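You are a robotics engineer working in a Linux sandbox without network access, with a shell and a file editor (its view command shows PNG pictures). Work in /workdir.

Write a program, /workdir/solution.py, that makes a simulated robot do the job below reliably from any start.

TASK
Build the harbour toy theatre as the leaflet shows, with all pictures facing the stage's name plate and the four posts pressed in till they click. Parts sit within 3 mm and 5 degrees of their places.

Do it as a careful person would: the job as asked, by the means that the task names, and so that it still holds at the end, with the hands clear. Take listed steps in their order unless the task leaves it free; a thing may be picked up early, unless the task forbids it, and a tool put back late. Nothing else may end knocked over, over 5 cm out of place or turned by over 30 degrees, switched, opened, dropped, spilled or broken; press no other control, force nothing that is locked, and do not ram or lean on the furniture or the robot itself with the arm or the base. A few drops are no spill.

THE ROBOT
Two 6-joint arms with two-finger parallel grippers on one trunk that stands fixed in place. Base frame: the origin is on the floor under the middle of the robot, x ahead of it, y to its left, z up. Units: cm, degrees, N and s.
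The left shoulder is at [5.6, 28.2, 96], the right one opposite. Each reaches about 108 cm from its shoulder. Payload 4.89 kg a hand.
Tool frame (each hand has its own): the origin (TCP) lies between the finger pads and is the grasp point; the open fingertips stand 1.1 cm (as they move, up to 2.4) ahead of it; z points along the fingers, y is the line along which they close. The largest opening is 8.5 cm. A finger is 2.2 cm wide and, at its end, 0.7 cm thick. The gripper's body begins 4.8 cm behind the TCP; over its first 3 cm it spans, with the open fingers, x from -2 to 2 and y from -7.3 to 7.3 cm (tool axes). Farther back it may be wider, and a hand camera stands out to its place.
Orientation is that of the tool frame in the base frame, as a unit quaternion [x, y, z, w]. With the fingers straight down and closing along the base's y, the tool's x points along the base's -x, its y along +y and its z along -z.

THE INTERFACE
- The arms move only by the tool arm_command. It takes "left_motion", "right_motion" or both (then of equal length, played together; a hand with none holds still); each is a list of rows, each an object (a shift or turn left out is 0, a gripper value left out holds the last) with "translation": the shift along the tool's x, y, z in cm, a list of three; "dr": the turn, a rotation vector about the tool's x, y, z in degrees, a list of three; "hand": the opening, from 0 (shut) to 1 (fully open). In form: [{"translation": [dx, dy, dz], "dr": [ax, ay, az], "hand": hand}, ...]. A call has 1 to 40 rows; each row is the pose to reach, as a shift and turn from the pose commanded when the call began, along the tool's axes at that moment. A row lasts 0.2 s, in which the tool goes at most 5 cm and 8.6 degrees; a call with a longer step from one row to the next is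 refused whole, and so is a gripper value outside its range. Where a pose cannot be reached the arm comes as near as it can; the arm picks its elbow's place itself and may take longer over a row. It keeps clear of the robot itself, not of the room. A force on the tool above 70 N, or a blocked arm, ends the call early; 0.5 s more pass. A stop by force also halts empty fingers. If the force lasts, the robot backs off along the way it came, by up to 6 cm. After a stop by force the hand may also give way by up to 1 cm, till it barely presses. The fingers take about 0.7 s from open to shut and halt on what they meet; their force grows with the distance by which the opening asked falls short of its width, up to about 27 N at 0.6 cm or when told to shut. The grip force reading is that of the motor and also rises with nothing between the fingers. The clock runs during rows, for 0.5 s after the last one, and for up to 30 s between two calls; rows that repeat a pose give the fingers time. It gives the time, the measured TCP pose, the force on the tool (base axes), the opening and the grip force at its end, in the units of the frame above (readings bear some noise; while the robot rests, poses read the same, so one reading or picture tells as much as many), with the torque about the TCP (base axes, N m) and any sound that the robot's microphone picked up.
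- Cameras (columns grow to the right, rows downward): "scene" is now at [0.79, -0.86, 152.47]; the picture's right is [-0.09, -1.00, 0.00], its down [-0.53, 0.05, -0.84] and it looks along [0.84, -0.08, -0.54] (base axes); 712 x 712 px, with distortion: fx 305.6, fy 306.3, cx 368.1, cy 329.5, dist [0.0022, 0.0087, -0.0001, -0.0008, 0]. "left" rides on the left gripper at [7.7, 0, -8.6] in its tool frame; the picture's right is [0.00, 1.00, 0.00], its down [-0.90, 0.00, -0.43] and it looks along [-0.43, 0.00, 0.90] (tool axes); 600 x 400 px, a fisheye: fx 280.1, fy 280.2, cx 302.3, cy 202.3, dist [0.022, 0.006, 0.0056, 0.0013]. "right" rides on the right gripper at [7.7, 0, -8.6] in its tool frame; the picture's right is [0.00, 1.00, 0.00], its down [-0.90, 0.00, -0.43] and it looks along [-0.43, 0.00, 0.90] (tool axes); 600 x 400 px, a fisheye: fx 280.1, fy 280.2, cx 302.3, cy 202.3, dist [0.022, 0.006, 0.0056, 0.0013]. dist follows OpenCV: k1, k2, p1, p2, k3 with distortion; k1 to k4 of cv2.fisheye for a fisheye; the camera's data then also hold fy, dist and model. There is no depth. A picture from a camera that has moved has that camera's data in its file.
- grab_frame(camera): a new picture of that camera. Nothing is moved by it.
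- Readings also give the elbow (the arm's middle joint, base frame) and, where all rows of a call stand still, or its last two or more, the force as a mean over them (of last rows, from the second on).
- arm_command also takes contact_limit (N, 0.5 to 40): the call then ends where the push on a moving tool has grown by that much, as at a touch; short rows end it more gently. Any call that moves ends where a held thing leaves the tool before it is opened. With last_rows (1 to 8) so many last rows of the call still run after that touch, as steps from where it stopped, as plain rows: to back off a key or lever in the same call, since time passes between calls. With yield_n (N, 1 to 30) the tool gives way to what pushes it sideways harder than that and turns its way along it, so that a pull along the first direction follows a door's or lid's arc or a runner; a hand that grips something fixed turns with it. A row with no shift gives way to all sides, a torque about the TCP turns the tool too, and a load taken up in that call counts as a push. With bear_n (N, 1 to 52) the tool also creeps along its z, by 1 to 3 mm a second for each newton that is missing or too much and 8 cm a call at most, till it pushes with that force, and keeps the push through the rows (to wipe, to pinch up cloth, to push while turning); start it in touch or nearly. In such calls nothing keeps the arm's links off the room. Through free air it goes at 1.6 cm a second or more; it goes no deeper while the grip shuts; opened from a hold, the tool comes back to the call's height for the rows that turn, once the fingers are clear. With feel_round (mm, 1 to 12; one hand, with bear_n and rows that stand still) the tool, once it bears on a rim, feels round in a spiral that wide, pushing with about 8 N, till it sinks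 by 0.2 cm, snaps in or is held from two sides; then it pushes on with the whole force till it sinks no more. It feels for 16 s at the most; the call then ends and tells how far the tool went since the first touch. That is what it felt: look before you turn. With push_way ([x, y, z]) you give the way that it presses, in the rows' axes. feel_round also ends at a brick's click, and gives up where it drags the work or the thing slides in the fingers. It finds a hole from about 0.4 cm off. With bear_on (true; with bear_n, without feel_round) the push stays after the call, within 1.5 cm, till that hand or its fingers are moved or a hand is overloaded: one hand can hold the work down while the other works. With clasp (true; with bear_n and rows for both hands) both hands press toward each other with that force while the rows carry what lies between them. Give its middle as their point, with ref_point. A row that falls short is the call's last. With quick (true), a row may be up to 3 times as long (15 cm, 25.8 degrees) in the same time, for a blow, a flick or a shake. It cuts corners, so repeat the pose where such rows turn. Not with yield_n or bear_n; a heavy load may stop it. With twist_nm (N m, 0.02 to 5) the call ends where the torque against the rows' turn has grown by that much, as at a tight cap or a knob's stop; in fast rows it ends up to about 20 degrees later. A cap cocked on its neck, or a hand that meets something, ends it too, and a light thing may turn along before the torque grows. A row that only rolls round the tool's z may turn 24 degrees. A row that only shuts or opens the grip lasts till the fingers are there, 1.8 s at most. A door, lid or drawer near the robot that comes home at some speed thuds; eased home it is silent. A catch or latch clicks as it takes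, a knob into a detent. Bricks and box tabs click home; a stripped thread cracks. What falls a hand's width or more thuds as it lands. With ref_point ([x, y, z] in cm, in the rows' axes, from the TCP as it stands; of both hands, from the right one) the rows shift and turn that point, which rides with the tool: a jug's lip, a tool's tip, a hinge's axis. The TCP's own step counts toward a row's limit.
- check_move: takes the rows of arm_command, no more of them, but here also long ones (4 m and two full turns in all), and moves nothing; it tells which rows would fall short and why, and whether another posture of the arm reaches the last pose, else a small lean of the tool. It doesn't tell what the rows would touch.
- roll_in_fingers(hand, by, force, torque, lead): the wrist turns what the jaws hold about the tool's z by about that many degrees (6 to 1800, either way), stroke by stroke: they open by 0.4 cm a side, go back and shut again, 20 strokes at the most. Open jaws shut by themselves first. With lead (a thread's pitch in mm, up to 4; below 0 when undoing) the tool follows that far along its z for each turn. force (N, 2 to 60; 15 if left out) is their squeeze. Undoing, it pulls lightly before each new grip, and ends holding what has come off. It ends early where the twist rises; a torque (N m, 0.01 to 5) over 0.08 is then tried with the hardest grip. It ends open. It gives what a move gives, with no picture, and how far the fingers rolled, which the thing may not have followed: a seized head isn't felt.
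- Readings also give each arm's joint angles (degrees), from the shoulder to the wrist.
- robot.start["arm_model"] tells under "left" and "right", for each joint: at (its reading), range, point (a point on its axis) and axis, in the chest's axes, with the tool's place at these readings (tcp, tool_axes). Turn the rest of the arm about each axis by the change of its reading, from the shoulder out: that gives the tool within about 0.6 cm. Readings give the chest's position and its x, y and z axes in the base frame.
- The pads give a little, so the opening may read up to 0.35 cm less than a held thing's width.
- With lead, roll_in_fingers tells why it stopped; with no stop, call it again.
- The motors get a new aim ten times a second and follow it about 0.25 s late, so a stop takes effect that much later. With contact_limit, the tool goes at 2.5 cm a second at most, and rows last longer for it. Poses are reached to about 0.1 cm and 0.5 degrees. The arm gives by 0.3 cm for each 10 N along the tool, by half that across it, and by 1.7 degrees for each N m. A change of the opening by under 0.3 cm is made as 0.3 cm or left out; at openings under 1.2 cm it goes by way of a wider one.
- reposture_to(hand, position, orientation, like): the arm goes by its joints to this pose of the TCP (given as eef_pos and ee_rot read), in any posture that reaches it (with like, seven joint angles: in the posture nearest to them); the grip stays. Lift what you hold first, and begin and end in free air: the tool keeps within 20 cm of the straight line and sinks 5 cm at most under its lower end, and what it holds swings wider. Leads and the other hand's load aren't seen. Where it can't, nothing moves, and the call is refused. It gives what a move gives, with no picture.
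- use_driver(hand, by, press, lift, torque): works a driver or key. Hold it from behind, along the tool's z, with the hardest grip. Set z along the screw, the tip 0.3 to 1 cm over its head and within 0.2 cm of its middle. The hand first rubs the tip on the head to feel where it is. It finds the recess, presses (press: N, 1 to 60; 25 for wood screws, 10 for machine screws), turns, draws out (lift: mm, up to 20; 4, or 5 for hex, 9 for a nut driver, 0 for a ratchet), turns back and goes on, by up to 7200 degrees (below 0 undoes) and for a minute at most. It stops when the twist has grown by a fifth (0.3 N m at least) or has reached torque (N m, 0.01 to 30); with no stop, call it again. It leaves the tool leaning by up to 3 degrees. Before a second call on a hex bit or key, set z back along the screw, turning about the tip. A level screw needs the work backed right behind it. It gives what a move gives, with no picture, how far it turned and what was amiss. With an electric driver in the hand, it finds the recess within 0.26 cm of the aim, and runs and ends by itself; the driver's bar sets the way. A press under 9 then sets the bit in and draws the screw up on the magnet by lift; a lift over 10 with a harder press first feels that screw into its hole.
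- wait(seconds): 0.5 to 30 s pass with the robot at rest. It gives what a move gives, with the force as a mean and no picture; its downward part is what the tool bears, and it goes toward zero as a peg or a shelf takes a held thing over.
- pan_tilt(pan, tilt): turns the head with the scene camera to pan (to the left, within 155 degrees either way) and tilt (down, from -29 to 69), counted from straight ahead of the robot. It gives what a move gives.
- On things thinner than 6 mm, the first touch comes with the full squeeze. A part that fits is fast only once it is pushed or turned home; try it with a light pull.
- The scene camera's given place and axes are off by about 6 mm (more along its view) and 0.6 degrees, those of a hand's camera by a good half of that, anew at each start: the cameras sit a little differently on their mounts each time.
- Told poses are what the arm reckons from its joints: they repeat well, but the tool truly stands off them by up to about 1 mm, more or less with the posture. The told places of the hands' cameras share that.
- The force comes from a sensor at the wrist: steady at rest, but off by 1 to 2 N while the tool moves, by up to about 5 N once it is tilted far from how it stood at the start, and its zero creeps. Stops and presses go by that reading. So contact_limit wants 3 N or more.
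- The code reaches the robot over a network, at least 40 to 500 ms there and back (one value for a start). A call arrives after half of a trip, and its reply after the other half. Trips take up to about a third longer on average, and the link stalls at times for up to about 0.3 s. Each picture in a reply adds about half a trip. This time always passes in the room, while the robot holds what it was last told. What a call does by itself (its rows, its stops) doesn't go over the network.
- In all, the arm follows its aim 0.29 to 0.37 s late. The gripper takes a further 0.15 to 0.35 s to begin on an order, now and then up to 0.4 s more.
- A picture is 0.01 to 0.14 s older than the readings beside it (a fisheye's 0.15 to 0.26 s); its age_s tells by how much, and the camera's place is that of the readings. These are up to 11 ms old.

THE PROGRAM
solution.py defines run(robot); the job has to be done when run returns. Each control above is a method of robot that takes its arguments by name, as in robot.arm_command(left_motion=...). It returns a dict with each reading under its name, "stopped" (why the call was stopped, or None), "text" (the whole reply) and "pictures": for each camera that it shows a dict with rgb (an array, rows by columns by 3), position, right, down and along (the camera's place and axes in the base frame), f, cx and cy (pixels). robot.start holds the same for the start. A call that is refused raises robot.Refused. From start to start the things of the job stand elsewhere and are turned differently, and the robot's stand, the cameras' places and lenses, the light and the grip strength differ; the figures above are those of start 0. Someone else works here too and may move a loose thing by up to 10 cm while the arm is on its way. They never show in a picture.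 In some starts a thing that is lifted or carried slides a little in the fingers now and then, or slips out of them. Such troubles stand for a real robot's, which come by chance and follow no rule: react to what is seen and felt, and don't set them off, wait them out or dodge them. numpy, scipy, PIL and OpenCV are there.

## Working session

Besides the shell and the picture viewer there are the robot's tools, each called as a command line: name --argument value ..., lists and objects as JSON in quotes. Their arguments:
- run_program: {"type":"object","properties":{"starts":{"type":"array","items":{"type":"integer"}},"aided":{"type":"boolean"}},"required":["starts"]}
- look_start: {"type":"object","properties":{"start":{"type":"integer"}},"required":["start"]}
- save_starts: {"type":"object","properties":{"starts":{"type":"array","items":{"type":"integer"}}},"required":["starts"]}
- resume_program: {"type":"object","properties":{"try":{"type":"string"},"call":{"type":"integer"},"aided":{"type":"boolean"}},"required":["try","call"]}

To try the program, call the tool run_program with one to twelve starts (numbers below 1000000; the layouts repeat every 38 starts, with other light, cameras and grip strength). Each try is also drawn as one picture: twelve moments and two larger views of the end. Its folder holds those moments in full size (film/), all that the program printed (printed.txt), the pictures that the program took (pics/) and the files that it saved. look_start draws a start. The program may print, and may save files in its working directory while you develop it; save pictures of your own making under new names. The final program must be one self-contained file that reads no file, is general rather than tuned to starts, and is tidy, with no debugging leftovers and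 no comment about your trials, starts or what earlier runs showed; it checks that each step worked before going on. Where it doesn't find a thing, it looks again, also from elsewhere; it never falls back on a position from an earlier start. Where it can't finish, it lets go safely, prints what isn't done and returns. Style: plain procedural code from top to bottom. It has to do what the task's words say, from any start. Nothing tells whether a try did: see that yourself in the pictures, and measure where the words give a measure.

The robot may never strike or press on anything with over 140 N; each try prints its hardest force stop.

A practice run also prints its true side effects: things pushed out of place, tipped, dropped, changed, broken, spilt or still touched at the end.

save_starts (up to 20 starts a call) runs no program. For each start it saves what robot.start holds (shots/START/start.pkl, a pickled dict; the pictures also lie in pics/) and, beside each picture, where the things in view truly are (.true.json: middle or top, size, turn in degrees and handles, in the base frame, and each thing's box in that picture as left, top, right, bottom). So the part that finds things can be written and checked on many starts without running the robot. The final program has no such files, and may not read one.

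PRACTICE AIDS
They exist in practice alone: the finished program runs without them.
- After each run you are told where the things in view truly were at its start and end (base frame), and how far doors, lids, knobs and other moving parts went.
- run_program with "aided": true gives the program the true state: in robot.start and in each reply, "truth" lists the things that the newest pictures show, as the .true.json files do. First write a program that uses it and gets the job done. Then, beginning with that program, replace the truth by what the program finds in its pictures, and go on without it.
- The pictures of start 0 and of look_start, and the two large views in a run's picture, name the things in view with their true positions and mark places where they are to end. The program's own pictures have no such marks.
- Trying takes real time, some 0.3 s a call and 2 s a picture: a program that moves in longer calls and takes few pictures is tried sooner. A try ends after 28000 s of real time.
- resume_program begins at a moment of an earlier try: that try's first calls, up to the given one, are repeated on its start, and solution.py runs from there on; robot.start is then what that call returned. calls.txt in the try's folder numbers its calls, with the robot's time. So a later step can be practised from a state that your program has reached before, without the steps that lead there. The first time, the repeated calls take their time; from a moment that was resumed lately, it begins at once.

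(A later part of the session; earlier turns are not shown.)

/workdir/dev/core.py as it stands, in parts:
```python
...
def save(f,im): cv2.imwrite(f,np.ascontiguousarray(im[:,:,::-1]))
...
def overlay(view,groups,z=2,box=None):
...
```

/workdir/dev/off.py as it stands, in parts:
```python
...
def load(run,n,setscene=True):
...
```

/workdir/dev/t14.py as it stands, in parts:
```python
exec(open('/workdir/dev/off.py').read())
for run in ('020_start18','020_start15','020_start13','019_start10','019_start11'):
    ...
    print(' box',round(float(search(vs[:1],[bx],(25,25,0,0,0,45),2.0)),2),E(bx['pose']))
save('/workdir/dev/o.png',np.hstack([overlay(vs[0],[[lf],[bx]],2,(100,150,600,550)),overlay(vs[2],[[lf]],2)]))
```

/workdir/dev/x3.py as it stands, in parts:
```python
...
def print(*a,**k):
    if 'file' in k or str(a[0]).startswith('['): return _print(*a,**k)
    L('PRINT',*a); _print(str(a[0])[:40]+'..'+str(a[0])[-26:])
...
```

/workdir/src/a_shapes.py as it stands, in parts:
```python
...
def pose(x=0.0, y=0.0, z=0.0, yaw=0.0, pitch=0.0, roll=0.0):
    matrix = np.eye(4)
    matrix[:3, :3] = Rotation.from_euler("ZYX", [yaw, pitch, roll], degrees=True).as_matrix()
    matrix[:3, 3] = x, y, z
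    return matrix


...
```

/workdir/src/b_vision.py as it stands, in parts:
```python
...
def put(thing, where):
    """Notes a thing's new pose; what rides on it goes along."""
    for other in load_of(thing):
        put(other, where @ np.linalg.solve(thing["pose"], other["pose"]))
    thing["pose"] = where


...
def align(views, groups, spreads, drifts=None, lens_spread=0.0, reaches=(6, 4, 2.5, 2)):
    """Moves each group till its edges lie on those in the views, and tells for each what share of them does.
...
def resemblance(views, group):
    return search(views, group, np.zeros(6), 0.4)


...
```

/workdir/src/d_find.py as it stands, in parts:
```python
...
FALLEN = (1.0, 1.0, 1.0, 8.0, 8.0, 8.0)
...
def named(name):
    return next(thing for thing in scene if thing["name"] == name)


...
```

run_program --starts '[21,22]' --aided true

```text
start 21: the program ran to its end; ended at 8552 s after 3208 calls; force stops 0; side effects: none; picture: runs/021_start21/film.png
truly, at the start (base frame, cm): toy theatre stage middle [82.9, -2.9, 75.0], turned -175.0 degrees; low wave flat middle [80.2, 20.3, 76.8], turned -85.0 degrees; sailing boat flat middle [87.2, 20.9, 80.5], turned -85.0 degrees; high wave flat middle [76.7, 19.9, 78.0], turned -85.0 degrees; harbour houses flat middle [83.7, 20.6, 79.9], turned -85.0 degrees; lighthouse hill flat middle [90.7, 21.2, 81.7], turned -85.0 degrees; night sky flat middle [94.2, 21.5, 82.4], turned -85.0 degrees; blue side rail middle [81.6, -29.6, 74.8], turned -89.0 degrees; blue side rail middle [88.1, -35.3, 74.8], turned 93.0 degrees; plain back beam middle [91.6, -31.3, 74.8], turned -88.0 degrees; sunburst front beam middle [96.6, -31.1, 76.6], turned -88.0 degrees; red theatre post middle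 [76.0, -22.7, 83.7], turned -88.0 degrees; red theatre post middle [76.2, -28.7, 83.7], turned -88.0 degrees; red theatre post middle [76.3, -34.7, 83.7], turned -88.0 degrees; red theatre post middle [76.5, -40.7, 83.7], turned -88.0 degrees; theatre frame tray middle [86.2, -31.4, 74.8], turned -88.0 degrees
truly, at the end (base frame, cm): toy theatre stage middle [64.6, -3.0, 75.0], turned -175.0 degrees; low wave flat middle [59.6, 12.9, 74.2], turned -96.0 degrees; sailing boat flat middle [75.3, 18.7, 80.5], turned -81.0 degrees; high wave flat middle [64.8, -3.8, 76.2], turned -173.0 degrees; harbour houses flat middle [60.8, -29.9, 79.4], turned -175.0 degrees; lighthouse hill flat middle [73.1, 29.3, 82.5], turned -86.0 degrees; night sky flat middle [91.8, 19.2, 74.5], turned -80.0 degrees; blue side rail middle [76.3, -24.4, 74.8], turned -75.0 degrees; blue side rail middle [86.8, -28.4, 74.8], turned 96.0 degrees; plain back beam middle [88.9, -24.2, 74.8], turned -80.0 degrees; sunburst front beam middle [93.9, -23.3, 76.6], turned -79.0 degrees; red theatre post middle [70.1, -18.1, 83.7], turned -92.0 degrees; red theatre post middle [78.8, -23.7, 76.1], turned 62.0 degrees; red theatre post middle [74.7, -28.8, 83.7], turned -91.0 degrees; red theatre post middle [75.9, -36.2, 83.6], turned -89.0 degrees
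ow wave again
[837] GAVE UP the low wave can't be set in its place
the sailing boat isn't where it was seen..ing the sailing boat again
the left arm fell short of [ 83.  23. 10..ing the sailing boat again
the sailing boat isn't to be found; tryi..ing the sailing boat again
the sailing boat isn't to be found; tryi..ing the sailing boat again
the sailing boat isn't to be found; tryi..ing the sailing boat again
the sailing boat isn't to be found; tryi..ing the sailing boat again
[1323] GAVE UP the sailing boat can't be set in its place
the left arm fell short of [61. -2. 85.]..trying the high wave again
the high wave isn't to be found; trying ..trying the high wave again
the high wave isn't to be found; trying ..trying the high wave again
the high wave isn't to be found; trying ..trying the high wave again
the high wave isn't to be found; trying ..trying the high wave again
the high wave isn't where it was seen; t..trying the high wave again
[1925] GAVE UP the high wave can't be set in its place
the left arm fell short of [63. -4. 88.]..g the harbour houses again
the harbour houses doesn't go into its p..g the harbour houses again
the harbour houses lies where the finger..g the harbour houses again
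the harbour houses isn't in the fingers;..g the harbour houses again
the harbour houses isn't to be found; tr..g the harbour houses again
the harbour houses lies where the finger..g the harbour houses again
[2498] GAVE UP the harbour houses can't be set in its place
the left arm fell short of [ 71.  -6. 11.. the lighthouse hill again
the lighthouse hill isn't to be found; t.. the lighthouse hill again
the lighthouse hill isn't to be found; t.. the lighthouse hill again
the lighthouse hill isn't to be found; t.. the lighthouse hill again
the lighthouse hill isn't to be found; t.. the lighthouse hill again
the lighthouse hill isn't to be found; t.. the lighthouse hill again
[3084] GAVE UP the lighthouse hill can't be set in its place
the left arm fell short of [70. 18. 93.]..trying the night sky again
the left arm fell short of [ 96.  30. 10..trying the night sky again
the left arm fell short of [ 97.  30. 10..trying the night sky again
the left arm fell short of [ 98.  31. 10..trying the night sky again
the left arm fell short of [ 99.  31. 10..trying the night sky again
the left arm fell short of [101.  32. 10..trying the night sky again
[3202] GAVE UP the night sky can't be set in its place
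[3204] GAVE UP the left arm fell short of [74. 18. 81.]: None
[3208] DONE

start 22: the program ran to its end; ended at 6614 s after 2249 calls; force stops 0; side effects: none; picture: runs/021_start22/film.png
truly, at the start (base frame, cm): toy theatre stage middle [80.9, -4.6, 75.0], turned 14.0 degrees; low wave flat middle [80.8, 24.6, 76.8], turned -81.0 degrees; sailing boat flat middle [87.7, 25.8, 80.5], turned -81.0 degrees; high wave flat middle [77.4, 24.1, 78.0], turned -81.0 degrees; harbour houses flat middle [84.3, 25.2, 79.9], turned -81.0 degrees; lighthouse hill flat middle [91.2, 26.3, 81.7], turned -81.0 degrees; night sky flat middle [94.6, 26.9, 82.4], turned -81.0 degrees; blue side rail middle [81.9, -31.5, 74.8], turned -91.0 degrees; blue side rail middle [86.9, -35.5, 74.8], turned -89.0 degrees; plain back beam middle [91.9, -33.5, 74.8], turned -90.0 degrees; sunburst front beam middle [96.9, -33.5, 76.6], turned -90.0 degrees; red theatre post middle [76.5, -24.5, 83.7], turned -90.0 degrees; red theatre post middle [76.5, -30.5, 83.7], turned -90.0 degrees; red theatre post middle [76.5, -36.5, 83.7], turned -90.0 degrees; red theatre post middle [76.5, -42.5, 83.7], turned -90.0 degrees; scenery holder middle [86.0, 25.5, 74.9], turned -81.0 degrees
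truly, at the end (base frame, cm): toy theatre stage middle [64.3, -2.9, 75.0], turned 13.0 degrees; low wave flat middle [79.5, 10.0, 75.5], turned 84.0 degrees; sailing boat flat middle [74.3, 27.7, 76.1], turned -98.0 degrees; high wave flat middle [70.2, 22.4, 74.2], turned -88.0 degrees; harbour houses flat middle [66.4, 20.5, 74.6], turned -51.0 degrees; lighthouse hill flat middle [76.6, 8.0, 74.8], turned -42.0 degrees; night sky flat middle [67.0, 0.1, 76.2], turned 3.0 degrees; blue side rail middle [78.9, -32.8, 74.8], turned -85.0 degrees; blue side rail middle [84.3, -36.3, 74.8], turned -83.0 degrees; plain back beam middle [89.1, -33.7, 74.8], turned -84.0 degrees; sunburst front beam middle [94.1, -33.2, 76.6], turned -84.0 degrees; red theatre post middle [72.8, -26.5, 83.7], turned -84.0 degrees; red theatre post middle [73.5, -32.4, 83.7], turned -84.0 degrees; red theatre post middle [74.1, -38.4, 83.7], turned -84.0 degrees; red theatre post middle [74.8, -44.4, 83.7], turned -84.0 degrees
ell short of [ 76.  26. 10..ing the sailing boat again
the sailing boat isn't in the fingers; t..ing the sailing boat again
the sailing boat isn't in the fingers; t..ing the sailing boat again
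the sailing boat isn't in the fingers; t..ing the sailing boat again
solution.py:1664: UserWarning: Gimbal lock detected. Setting third angle to zero since it is not possible to uniquely determine all angles.
  r=f(*a,**k); L(name,str(show(r,*a,**k)).replace("array","")); return r
the sailing boat isn't to be found; tryi..ing the sailing boat again
[379] GAVE UP the sailing boat can't be set in its place
the left arm fell short of [66. 19. 85.]..trying the high wave again
the high wave isn't to be found; trying ..trying the high wave again
the high wave isn't to be found; trying ..trying the high wave again
the high wave isn't to be found; trying ..trying the high wave again
the high wave isn't to be found; trying ..trying the high wave again
the high wave isn't to be found; trying ..trying the high wave again
[1137] GAVE UP the high wave can't be set in its place
the left arm fell short of [73. 21. 88.]..g the harbour houses again
the harbour houses isn't to be found; tr..g the harbour houses again
the harbour houses isn't to be found; tr..g the harbour houses again
the harbour houses isn't to be found; tr..g the harbour houses again
the harbour houses isn't to be found; tr..g the harbour houses again
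the harbour houses isn't to be found; tr..g the harbour houses again
[1744] GAVE UP the harbour houses can't be set in its place
the lighthouse hill isn't where it was s.. the lighthouse hill again
the lighthouse hill isn't where it was s.. the lighthouse hill again
the lighthouse hill isn't where it was s.. the lighthouse hill again
the left arm fell short of [ 58.  -1. 10.. the lighthouse hill again
the lighthouse hill lies where the finge.. the lighthouse hill again
the lighthouse hill lies where the finge.. the lighthouse hill again
[1923] GAVE UP the lighthouse hill can't be set in its place
the left arm fell short of [63.  2. 93.]..trying the night sky again
the night sky lies where the fingers can..trying the night sky again
the night sky lies where the fingers can..trying the night sky again
the night sky lies where the fingers can..trying the night sky again
the night sky lies where the fingers can..trying the night sky again
the night sky lies where the fingers can..trying the night sky again
[2239] GAVE UP the night sky can't be set in its place
[2249] DONE
```

```bash
cd /workdir; cat > dev/sum.sh <<'EOF'
#!/bin/bash
# usage: sum.sh run from to
grep -E "FOUND|GRASP|SPOT|DROPPED|PRINT|BEGIN|GAVE|CHECKPOINT|stopped in|start_in|push_home" runs/$1/log.txt | awk -F'[][]' -v a=${2:-0} -v b=${3:-99999} '$2+0>=a && $2+0<=b' | sed -E "s/np.float64//g; s/[()']//g; s/ +/ /g; s/, /,/g; s/(find_in|choose_grasp|spot_part) //" | cut -c1-${4:-200}
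EOF
chmod +x dev/sum.sh; dev/sum.sh 021_start21 60 260 | head -40; echo; dev/sum.sh 021_start22 60 420 | head -70
```

```text
[ 73] CHECKPOINT 0_install time 171.3 cpu 20
[ 75] SPOT,low wave,True,[80.21,20.27,76.87],[-84.7 ,-0.32,-0.15],[80.2,20.3,76.8],-85.0,0,ERR,0.07
[ 77] SPOT,low wave,True,[80.21,20.31,76.82],[-84.44,-0.23,0.12],[80.2,20.3,76.8],-85.0,0,ERR,0.02
[ 86] DROPPED low wave [68.23 10.38 90.05]
[ 87] PRINT the left arm fell short of [68. 2. 90.]: the held thing left the tool; trying the low wave again
[ 87] BEGIN let_go
[ 97] FOUND,low wave,[93,95,97],[65.1 ,7.73,77. ],22,0.32,[87.04,18.91,79.82],[55.53,30.36,89.58],[66.5,12.4,76.2],-116.0,0,ERR,21.85
[103] FOUND,low wave,[99,101,103],[86.92,19.13,79.75],8,0.45,[85.51,21.01,75.45],[-84.37,0.47,86.96],[66.5,12.4,76.2],-116.0,0,ERR,20.88
[109] FOUND,low wave,[105,107,109],[58.,15.,77.],22,0.29,[66.53,12.35,76.09],[-115.92,-0.35,0.06],[66.5,12.4,76.2],-116.0,0,ERR,0.12
[115] FOUND,low wave,[111,113,115],[66.46,12.24,75.87],8,0.28,[65.42,11.91,75.89],[ 64.1 ,0.5 ,170.66],[66.5,12.4,76.2],-116.0,0,ERR,1.23
[122] FOUND,low wave,[118,120,122],[ 58.,-15.,77.],22,0.36,[ 80.37,-28.88,74.3 ],[-8.25,-2.65,81.69],[66.5,12.4,76.2],-116.0,0,ERR,43.59
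[128] FOUND,low wave,[124,126,128],[ 80.53,-28.69,74.26],8,0.52,[ 85.92,-35.73,74.38],[97.18,-1.28,88.73],[66.5,12.4,76.2],-116.0,0,ERR,51.93
[128] GRASP,low wave,None
[128] BEGIN nudge
[128] PRINT the low wave lies where the fingers cant get at it; trying the low wave again
[128] BEGIN let_go
[135] FOUND,low wave,[131,133,135],[ 85.69,-35.63,77. ],22,0.57,[ 85.2 ,-37.88,74.05],[91.05,-1.31,82.4 ],[66.5,12.4,76.2],-116.0,0,ERR,53.69
[141] FOUND,low wave,[137,139,141],[ 84.98,-37.76,74.01],8,0.57,[ 85.44,-34.34,74.13],[92.44,-2.84,83.09],[66.5,12.4,76.2],-116.0,0,ERR,50.48
[141] GRASP,low wave,None
[141] BEGIN nudge
[144] arm_command r {contact_limit: 5} [85.55,-29.2,76.77] F [0.1,-0.3,0.2] w 0.0 stopped in row 4 right hand: the force on the tool changed by as much as t 348.0
[153] FOUND,low wave,[149,151,153],[ 79.58,-32.17,77. ],22,0.26,[79.87,20.31,75.88],[-85.5 ,-0.7 ,12.87],[66.5,12.4,76.2],-116.0,0,ERR,15.53
[160] FOUND,low wave,[156,158,160],[79.92,20.18,75.67],8,0.4,[77.09,21.42,74.9 ],[95.11,-0.31,77.22],[66.5,12.4,76.2],-116.0,0,ERR,13.97
[167] FOUND,low wave,[163,165,167],[ 88.,-45.,77.],22,0.51,[79.68,20.23,76.79],[-85.02,-0.04,5.95],[66.5,12.4,76.2],-116.0,0,ERR,15.35
[174] FOUND,low wave,[170,172,174],[79.71,20.11,76.57],8,0.47,[82.89,26.64,75.04],[ 2.13,-4.91,95.44],[66.5,12.4,76.2],-116.0,0,ERR,21.74
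[174] GRASP,low wave,None
[174] BEGIN nudge
[177] arm_command l {contact_limit: 5} [80.51,27.92,76.97] F [-1.34,-0.76,4.26] w 0.0 stopped in row 5 left hand: the force on the tool changed by as much as w t 440.7
[186] FOUND,low wave,[182,184,186],[77.38,24.81,77. ],22,0.4,[73.61,19.89,74.58],[99.04,0.53,83.2 ],[66.5,12.4,76.2],-116.0,0,ERR,10.46
[192] FOUND,low wave,[188,190,192],[73.38,19.98,74.54],8,0.3,[73.67,19.88,74.44],[99.4 ,0.07,79.62],[66.5,12.4,76.2],-116.0,0,ERR,10.51
[198] FOUND,low wave,[194,196,198],[88.,15.,77.],22,0.4,[73.71,10.3 ,74.87],[-171.04,-0.52,83.69],[66.5,12.4,76.2],-116.0,0,ERR,7.63
[204] FOUND,low wave,[200,202,204],[73.62,10.06,74.83],8,0.24,[74.16,16.71,74.46],[99.2 ,0.91,80.33],[66.5,12.4,76.2],-116.0,0,ERR,8.96
[210] FOUND,low wave,[206,208,210],[58.,15.,77.],22,0.19,[73.51,19.95,74.89],[99.25,0.51,62.73],[66.5,12.4,76.2],-116.0,0,ERR,10.39
[216] FOUND,low wave,[212,214,216],[73.3 ,20.05,74.78],8,0.3,[73.66,19.88,74.5 ],[99.42,0.9 ,81.37],[66.5,12.4,76.2],-116.0,0,ERR,10.5
[222] FOUND,low wave,[218,220,222],[88.,45.,77.],22,0.29,[73.14,14.48,76.3 ],[-93.91,-16.41,107.99],[66.5,12.4,76.2],-116.0,0,ERR,6.95
[228] FOUND,low wave,[224,226,228],[73.34,14.36,76.39],8,0.3,[73.66,19.84,74.28],[99.36,-0.14,84.11],[66.5,12.4,76.2],-116.0,0,ERR,10.5
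[234] FOUND,low wave,[230,232,234],[58.,45.,77.],22,0.15,[73.54,19.94,74.66],[98.12,4.01,79.36],[66.5,12.4,76.2],-116.0,0,ERR,10.43
[240] FOUND,low wave,[236,238,240],[73.31,20.04,74.6 ],8,0.3,[73.69,19.87,74.2 ],[99.43,0.83,88.05],[66.5,12.4,76.2],-116.0,0,ERR,10.56
[247] FOUND,low wave,[243,245,247],[ 88.,-15.,77.],22,0.43,[ 89.35,-17.19,75.11],[ 4.88,-0.16,76.86],[66.5,12.4,76.2],-116.0,0,ERR,37.4
[253] FOUND,low wave,[249,251,253],[ 89.46,-16.97,75.05],8,0.47,[ 89.35,-17.18,74.99],[ 4.93,-0.02,80.98],[66.5,12.4,76.2],-116.0,0,ERR,37.39

[ 69] CHECKPOINT 0_install time 192.4 cpu 19
[ 71] SPOT,low wave,True,[80.84,24.76,76.89],[-80.94,0.15,-0.11],[80.8,24.6,76.8],-81.0,0,ERR,0.19
[ 73] SPOT,low wave,True,[80.83,24.77,76.8 ],[-80.97,0.71,0.18],[80.8,24.6,76.8],-81.0,0,ERR,0.17
[ 81] DROPPED low wave [69.39 27.11 89.96]
[ 82] PRINT the left arm fell short of [68. 27. 90.]: the held thing left the tool; trying the low wave again
[ 82] BEGIN let_go
[ 92] FOUND,low wave,[88,90,92],[70.16,23.04,77. ],22,0.45,[81.72,25.16,75.81],[-78.36,-2.38,-90.78],[81.9,25.1,76.1],-81.0,90,ERR,0.34
[ 98] FOUND,low wave,[94,96,98],[81.53,24.99,75.83],8,0.62,[81.92,25.16,76.14],[-80.75,-0.01,-90.46],[81.9,25.1,76.1],-81.0,90,ERR,0.08
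[ 98] GRASP,low wave,None
[ 98] BEGIN nudge
[ 98] PRINT the low wave lies where the fingers cant get at it; trying the low wave again
[ 98] BEGIN let_go
[105] FOUND,low wave,[101,103,105],[81.72,25. ,77. ],22,0.64,[81.93,25.18,76.14],[-80.77,-0.23,-88.44],[81.9,25.1,76.1],-81.0,90,ERR,0.09
[111] FOUND,low wave,[107,109,111],[81.73,25.02,76.14],8,0.64,[81.92,25.18,76.1 ],[-80.74,0.02,-89.22],[81.9,25.1,76.1],-81.0,90,ERR,0.08
[111] GRASP,low wave,None
[111] BEGIN nudge
[111] PRINT the low wave lies where the fingers cant get at it; trying the low wave again
[111] BEGIN let_go
[118] FOUND,low wave,[114,116,118],[81.72,25.02,77. ],22,0.65,[81.94,25.2 ,76.08],[-80.83,-0.32,-87.43],[81.9,25.1,76.1],-81.0,90,ERR,0.11
[124] FOUND,low wave,[120,122,124],[81.74,25.04,76.08],8,0.63,[81.94,25.17,76.09],[-80.69,0.03,-89.19],[81.9,25.1,76.1],-81.0,90,ERR,0.08
[124] GRASP,low wave,None
[124] BEGIN nudge
[124] PRINT the low wave lies where the fingers cant get at it; trying the low wave again
[124] BEGIN let_go
[131] FOUND,low wave,[127,129,131],[81.74,25.01,77. ],22,0.64,[81.93,25.19,76.07],[-80.81,-0.31,-88.35],[81.9,25.1,76.1],-81.0,90,ERR,0.1
[137] FOUND,low wave,[133,135,137],[81.73,25.03,76.08],8,0.62,[81.94,25.19,76.1 ],[-80.69,0.03,-89.93],[81.9,25.1,76.1],-81.0,90,ERR,0.1
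[137] GRASP,low wave,None
[137] BEGIN nudge
[137] PRINT the low wave lies where the fingers cant get at it; trying the low wave again
[137] BEGIN let_go
[144] FOUND,low wave,[140,142,144],[81.74,25.03,77. ],22,0.43,[81.57,25.1 ,76.08],[-76.99,-0.4 ,-88.13],[81.9,25.1,76.1],-81.0,90,ERR,0.33
[150] FOUND,low wave,[146,148,150],[81.38,24.92,76.08],8,0.63,[81.92,25.18,76.12],[-80.69,0.03,-89.87],[81.9,25.1,76.1],-81.0,90,ERR,0.09
[150] GRASP,low wave,None
[150] BEGIN nudge
[150] PRINT the low wave lies where the fingers cant get at it; trying the low wave again
[150] BEGIN let_go
[151] GAVE UP the low wave cant be set in its place
[151] BEGIN let_go
[151] CHECKPOINT 1_install time 437.2 cpu 70
[153] SPOT,sailing boat,False,[87.74,25.82,80.52],[-80.97,0.71,0.18],[87.7,25.8,80.5],-81.0,0,ERR,0.05
[153] PRINT the sailing boat isnt where it was seen; trying the sailing boat again
[153] BEGIN let_go
[156] SPOT,sailing boat,True,[87.81,25.84,80.52],[-80.93,-0.05,-0.3 ],[87.7,25.8,80.5],-81.0,0,ERR,0.12
[158] SPOT,sailing boat,True,[87.76,25.86,80.51],[-80.99,0.23,-0.01],[87.7,25.8,80.5],-81.0,0,ERR,0.09
[160] SPOT,sailing boat,True,[87.77,25.83,80.56],[-80.96,0.39,0.04],[87.7,25.8,80.5],-81.0,0,ERR,0.09
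[168] DROPPED sailing boat [75.56 26.51 99.62]
[169] PRINT the left arm fell short of [ 76. 26. 100.]: the held thing left the tool; trying the sailing boat again
[169] BEGIN let_go
[176] FOUND,sailing boat,[172,174,176],[74.72,23.98,77. ],22,0.35,[86.22,29.96,75.34],[129.78,2.86,84.77],[77.7,24.4,80.6],-76.0,46,ERR,11.45
[182] FOUND,sailing boat,[178,180,182],[85.35,27.7 ,75.21],8,0.48,[77.61,33.09,74.45],[128.13,-3.18,95.63],[77.7,24.4,80.6],-76.0,46,ERR,10.64
[182] GRASP,sailing boat,left,[ 5.32,1.56,1.6 ,165. ,0. ,-90. ],3.2,4.6,tool,[ 71.16,34.64,76.72,-50.39,-11.75,174.26]
[185] SPOT,sailing boat,True,[77.62,33.1 ,74.42],[128.56,-3.22,96.02],[77.7,24.4,80.6],-76.0,46,ERR,10.67
[187] SPOT,sailing boat,True,[77.64,33.1 ,74.38],[129.22,-3.27,96.54],[77.7,24.4,80.6],-76.0,46,ERR,10.69
[190] PRINT the sailing boat isnt in the fingers; trying the sailing boat again
[190] BEGIN let_go
[200] FOUND,sailing boat,[196,198,200],[76.76,30.84,77. ],22,0.57,[75.88,53.94,76.71],[90.22,-0.06,71.83],[77.7,24.4,80.6],-76.0,46,ERR,29.85
[206] FOUND,sailing boat,[202,204,206],[73.87,52.75,76.05],8,0.52,[79. ,49.45,75.91],[-179.85,-1.84,78.81],[77.7,24.4,80.6],-76.0,46,ERR,25.52
[206] GRASP,sailing boat,left,[ 4.5 ,1.64,1.6 ,0. ,0. ,90. ],3.2,4.6,tool,[ 74.54,44.9 ,76.83,-179.85,-1.84,168.81]
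[208] SPOT,sailing boat,True,[78.99,49.45,75.88],[-179.85,-1.64,78.94],[77.7,24.4,80.6],-76.0,46,ERR,25.53
[210] SPOT,sailing boat,True,[79.01,49.49,75.74],[-179.91,-1.49,79.13],[77.7,24.4,80.6],-76.0,46,ERR,25.59
[212] arm_command l {contact_limit: 5} [74.56,44.92,76.67] F [-0.2,-0.6,2.7] w 4.6 stopped in row 2 left hand: the force on the tool changed by as much as w t 625.6
[213] PRINT the sailing boat isnt in the fingers; trying the sailing boat again
[213] BEGIN let_go
[223] FOUND,sailing boat,[219,221,223],[80.18,47.41,77. ],22,0.6,[83.17,28.17,74.45],[ 2.66,-1.9 ,89.57],[77.7,24.4,80.6],-76.0,46,ERR,9.05
[229] FOUND,sailing boat,[225,227,229],[81.9 ,30.23,74.4 ],8,0.37,[83. ,25.76,74.56],[86.3 ,2.02,89.62],[77.7,24.4,80.6],-76.0,46,ERR,8.15
[235] FOUND,sailing boat,[231,233,235],[88.,45.,77.],22,0.36,[76.97,26.59,74.04],[-95.25,-2.67,95.1 ],[77.7,24.4,80.6],-76.0,46,ERR,6.95
[241] FOUND,sailing boat,[237,239,241],[79.18,27.58,74.18],8,0.42,[91.09,25.26,75.41],[58.38,1.95,89.41],[77.7,24.4,80.6],-76.0,46,ERR,14.38
[247] FOUND,sailing boat,[243,245,247],[58.,45.,77.],22,0.34,[73.77,56.07,79.07],[-35.47,-29.54,119.58],[77.7,24.4,80.6],-76.0,46,ERR,31.95
[253] FOUND,sailing boat,[249,251,253],[73.59,58.46,79.4 ],8,0.65,[75.89,56.11,76.57],[89.87,-0.01,69.88],[77.7,24.4,80.6],-76.0,46,ERR,32.01
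[253] GRASP,sailing boat,left,[ 6.1,2.2,1.6,180. ,0. ,-90. ],3.2,4.6,tool,[ 71.11,62.22,77.15,-90.13,0.01,-159.88]
```

```bash
cd /workdir && for r in 018_start5 018_start8 019_start15 019_start18; do echo $r; grep -E "arm_command" runs/$r/log.txt | grep -B5 -m1 "left the tool.*thud\|w 0.0 stopped.*left the tool" | sed -E 's/F \[[^]]*\]//; s/the commanded p.*heard/ heard/' | cut -c1-190; done; grep -h "left the tool" runs/0*/calls.txt 2>/dev/null | head -3; sed -n 1,3p runs/020_start18/calls.txt | cut -c1-300
```

```text
018_start5
[364] arm_command r {'contact_limit': 8} [80.68, -29.12, 77.25]  w 3.45 stopped in row 4 (right hand): the force on the tool changed by as much as  
[365] arm_command r {} [80.67, -29.12, 77.28]  w 2.0  
[366] arm_command l {} [60.17, 13.87, 99.35]  w 8.52  
[367] arm_command r {} [80.63, -29.09, 79.24]  w 2.0  
[368] arm_command r {} [80.6, -29.09, 96.92]  w 2.0  
[369] arm_command r {} [67.25, -16.28, 96.82]  w 0.0 stopped in row 20 (right hand): the held thing left the tool; the commanded heard: thud
018_start8
[133] arm_command r {} [63.97, -20.34, 99.36]  w 8.52  
[134] arm_command l {} [77.2, 30.31, 83.46]  w 0.41  
[135] arm_command l {} [77.21, 30.3, 84.33]  w 0.41  
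[136] arm_command l {} [65.48, 33.09, 84.37]  w 0.41  
[137] arm_command l {} [65.51, 33.11, 94.87]  w 0.41  
[138] arm_command l {} [64.45, 9.28, 94.85]  w 0.0 stopped in row 10 (left hand): the held thing left the tool; the commanded  heard: thud
019_start15
[378] arm_command r {} [85.64, -33.03, 77.22]  w 2.01    t 847.0
[379] arm_command l {} [59.47, 7.53, 104.74]  w 8.51    HELD [ 0.1  0.  -0.4] tilt 0 t 850.1
[380] arm_command r {} [85.57, -33.05, 78.87]  w 2.01    HELD [ 0.   0.  -0.3] tilt 0 t 851.8
[381] arm_command r {} [85.59, -33.12, 99.05]  w 2.01    HELD [ -5.    6.  -22.2] tilt 0 t 854.6
[382] arm_command r {} [80.06, -18.07, 99.16]  w 2.01    HELD [ 0.  -0.  -0.3] tilt 0 t 859.5
[383] arm_command r {} [79.28, -15.9, 99.11]  w 0.0 stopped in row 5 (right hand): the held thing left the tool; the commanded  heard: thud  HELD [  0.6   3.7 -22.7] tilt 0 t 861.1
019_start18
[422] arm_command r {} [96.3, -33.56, 82.2]  w 1.8    t 1010.2
[423] arm_command r {'contact_limit': 8} [96.31, -33.56, 78.12]  w 1.8    t 1013.3
[424] arm_command r {} [96.3, -33.55, 78.12]  w 0.4    t 1015.8
[425] arm_command l {} [61.79, 8.88, 106.85]  w 8.53    HELD [-0.1 -0.1  0.1] tilt 0 t 1019.1
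[426] arm_command r {} [96.3, -33.56, 80.13]  w 0.4    HELD [-0.1 -0.1 -0. ] tilt 0 t 1021.0
[427] arm_command r {} [96.39, -33.55, 92.38]  w 0.0 stopped in row 5 (right hand): the held thing left the tool; the commanded    HELD [  0.   -1.4 -14.3] tilt 0 t 1022.7
1 4.0 s arm_command
2 7.5 s arm_command
3 8.8 s pan_tilt
```

```bash
cd /workdir && cat > dev/t15.py <<'EOF'
exec(open('/workdir/dev/off.py').read())
rows=[]
for run,ns,name,n2 in (('021_start21',(105,107,109),'low wave',110),('021_start22',(172,174,176),'sailing boat',0)):
    vs=[load(run,n) for n in ns]; part=named(name)
    if n2: put(part,pose(66.53,12.35,74,-115.92)); print(align(vs,[[part]],[FALLEN],reaches=(3,2)),resemblance(vs,[part]))
    rows.append(np.hstack([overlay(v,[[part]] if n2 else [],2,(150,20,450,300)) for v in vs]))
save('/workdir/dev/o.png',np.vstack(rows))
EOF
python3 dev/t15.py
```

```text
[0.24] 0.3095044446416547
```

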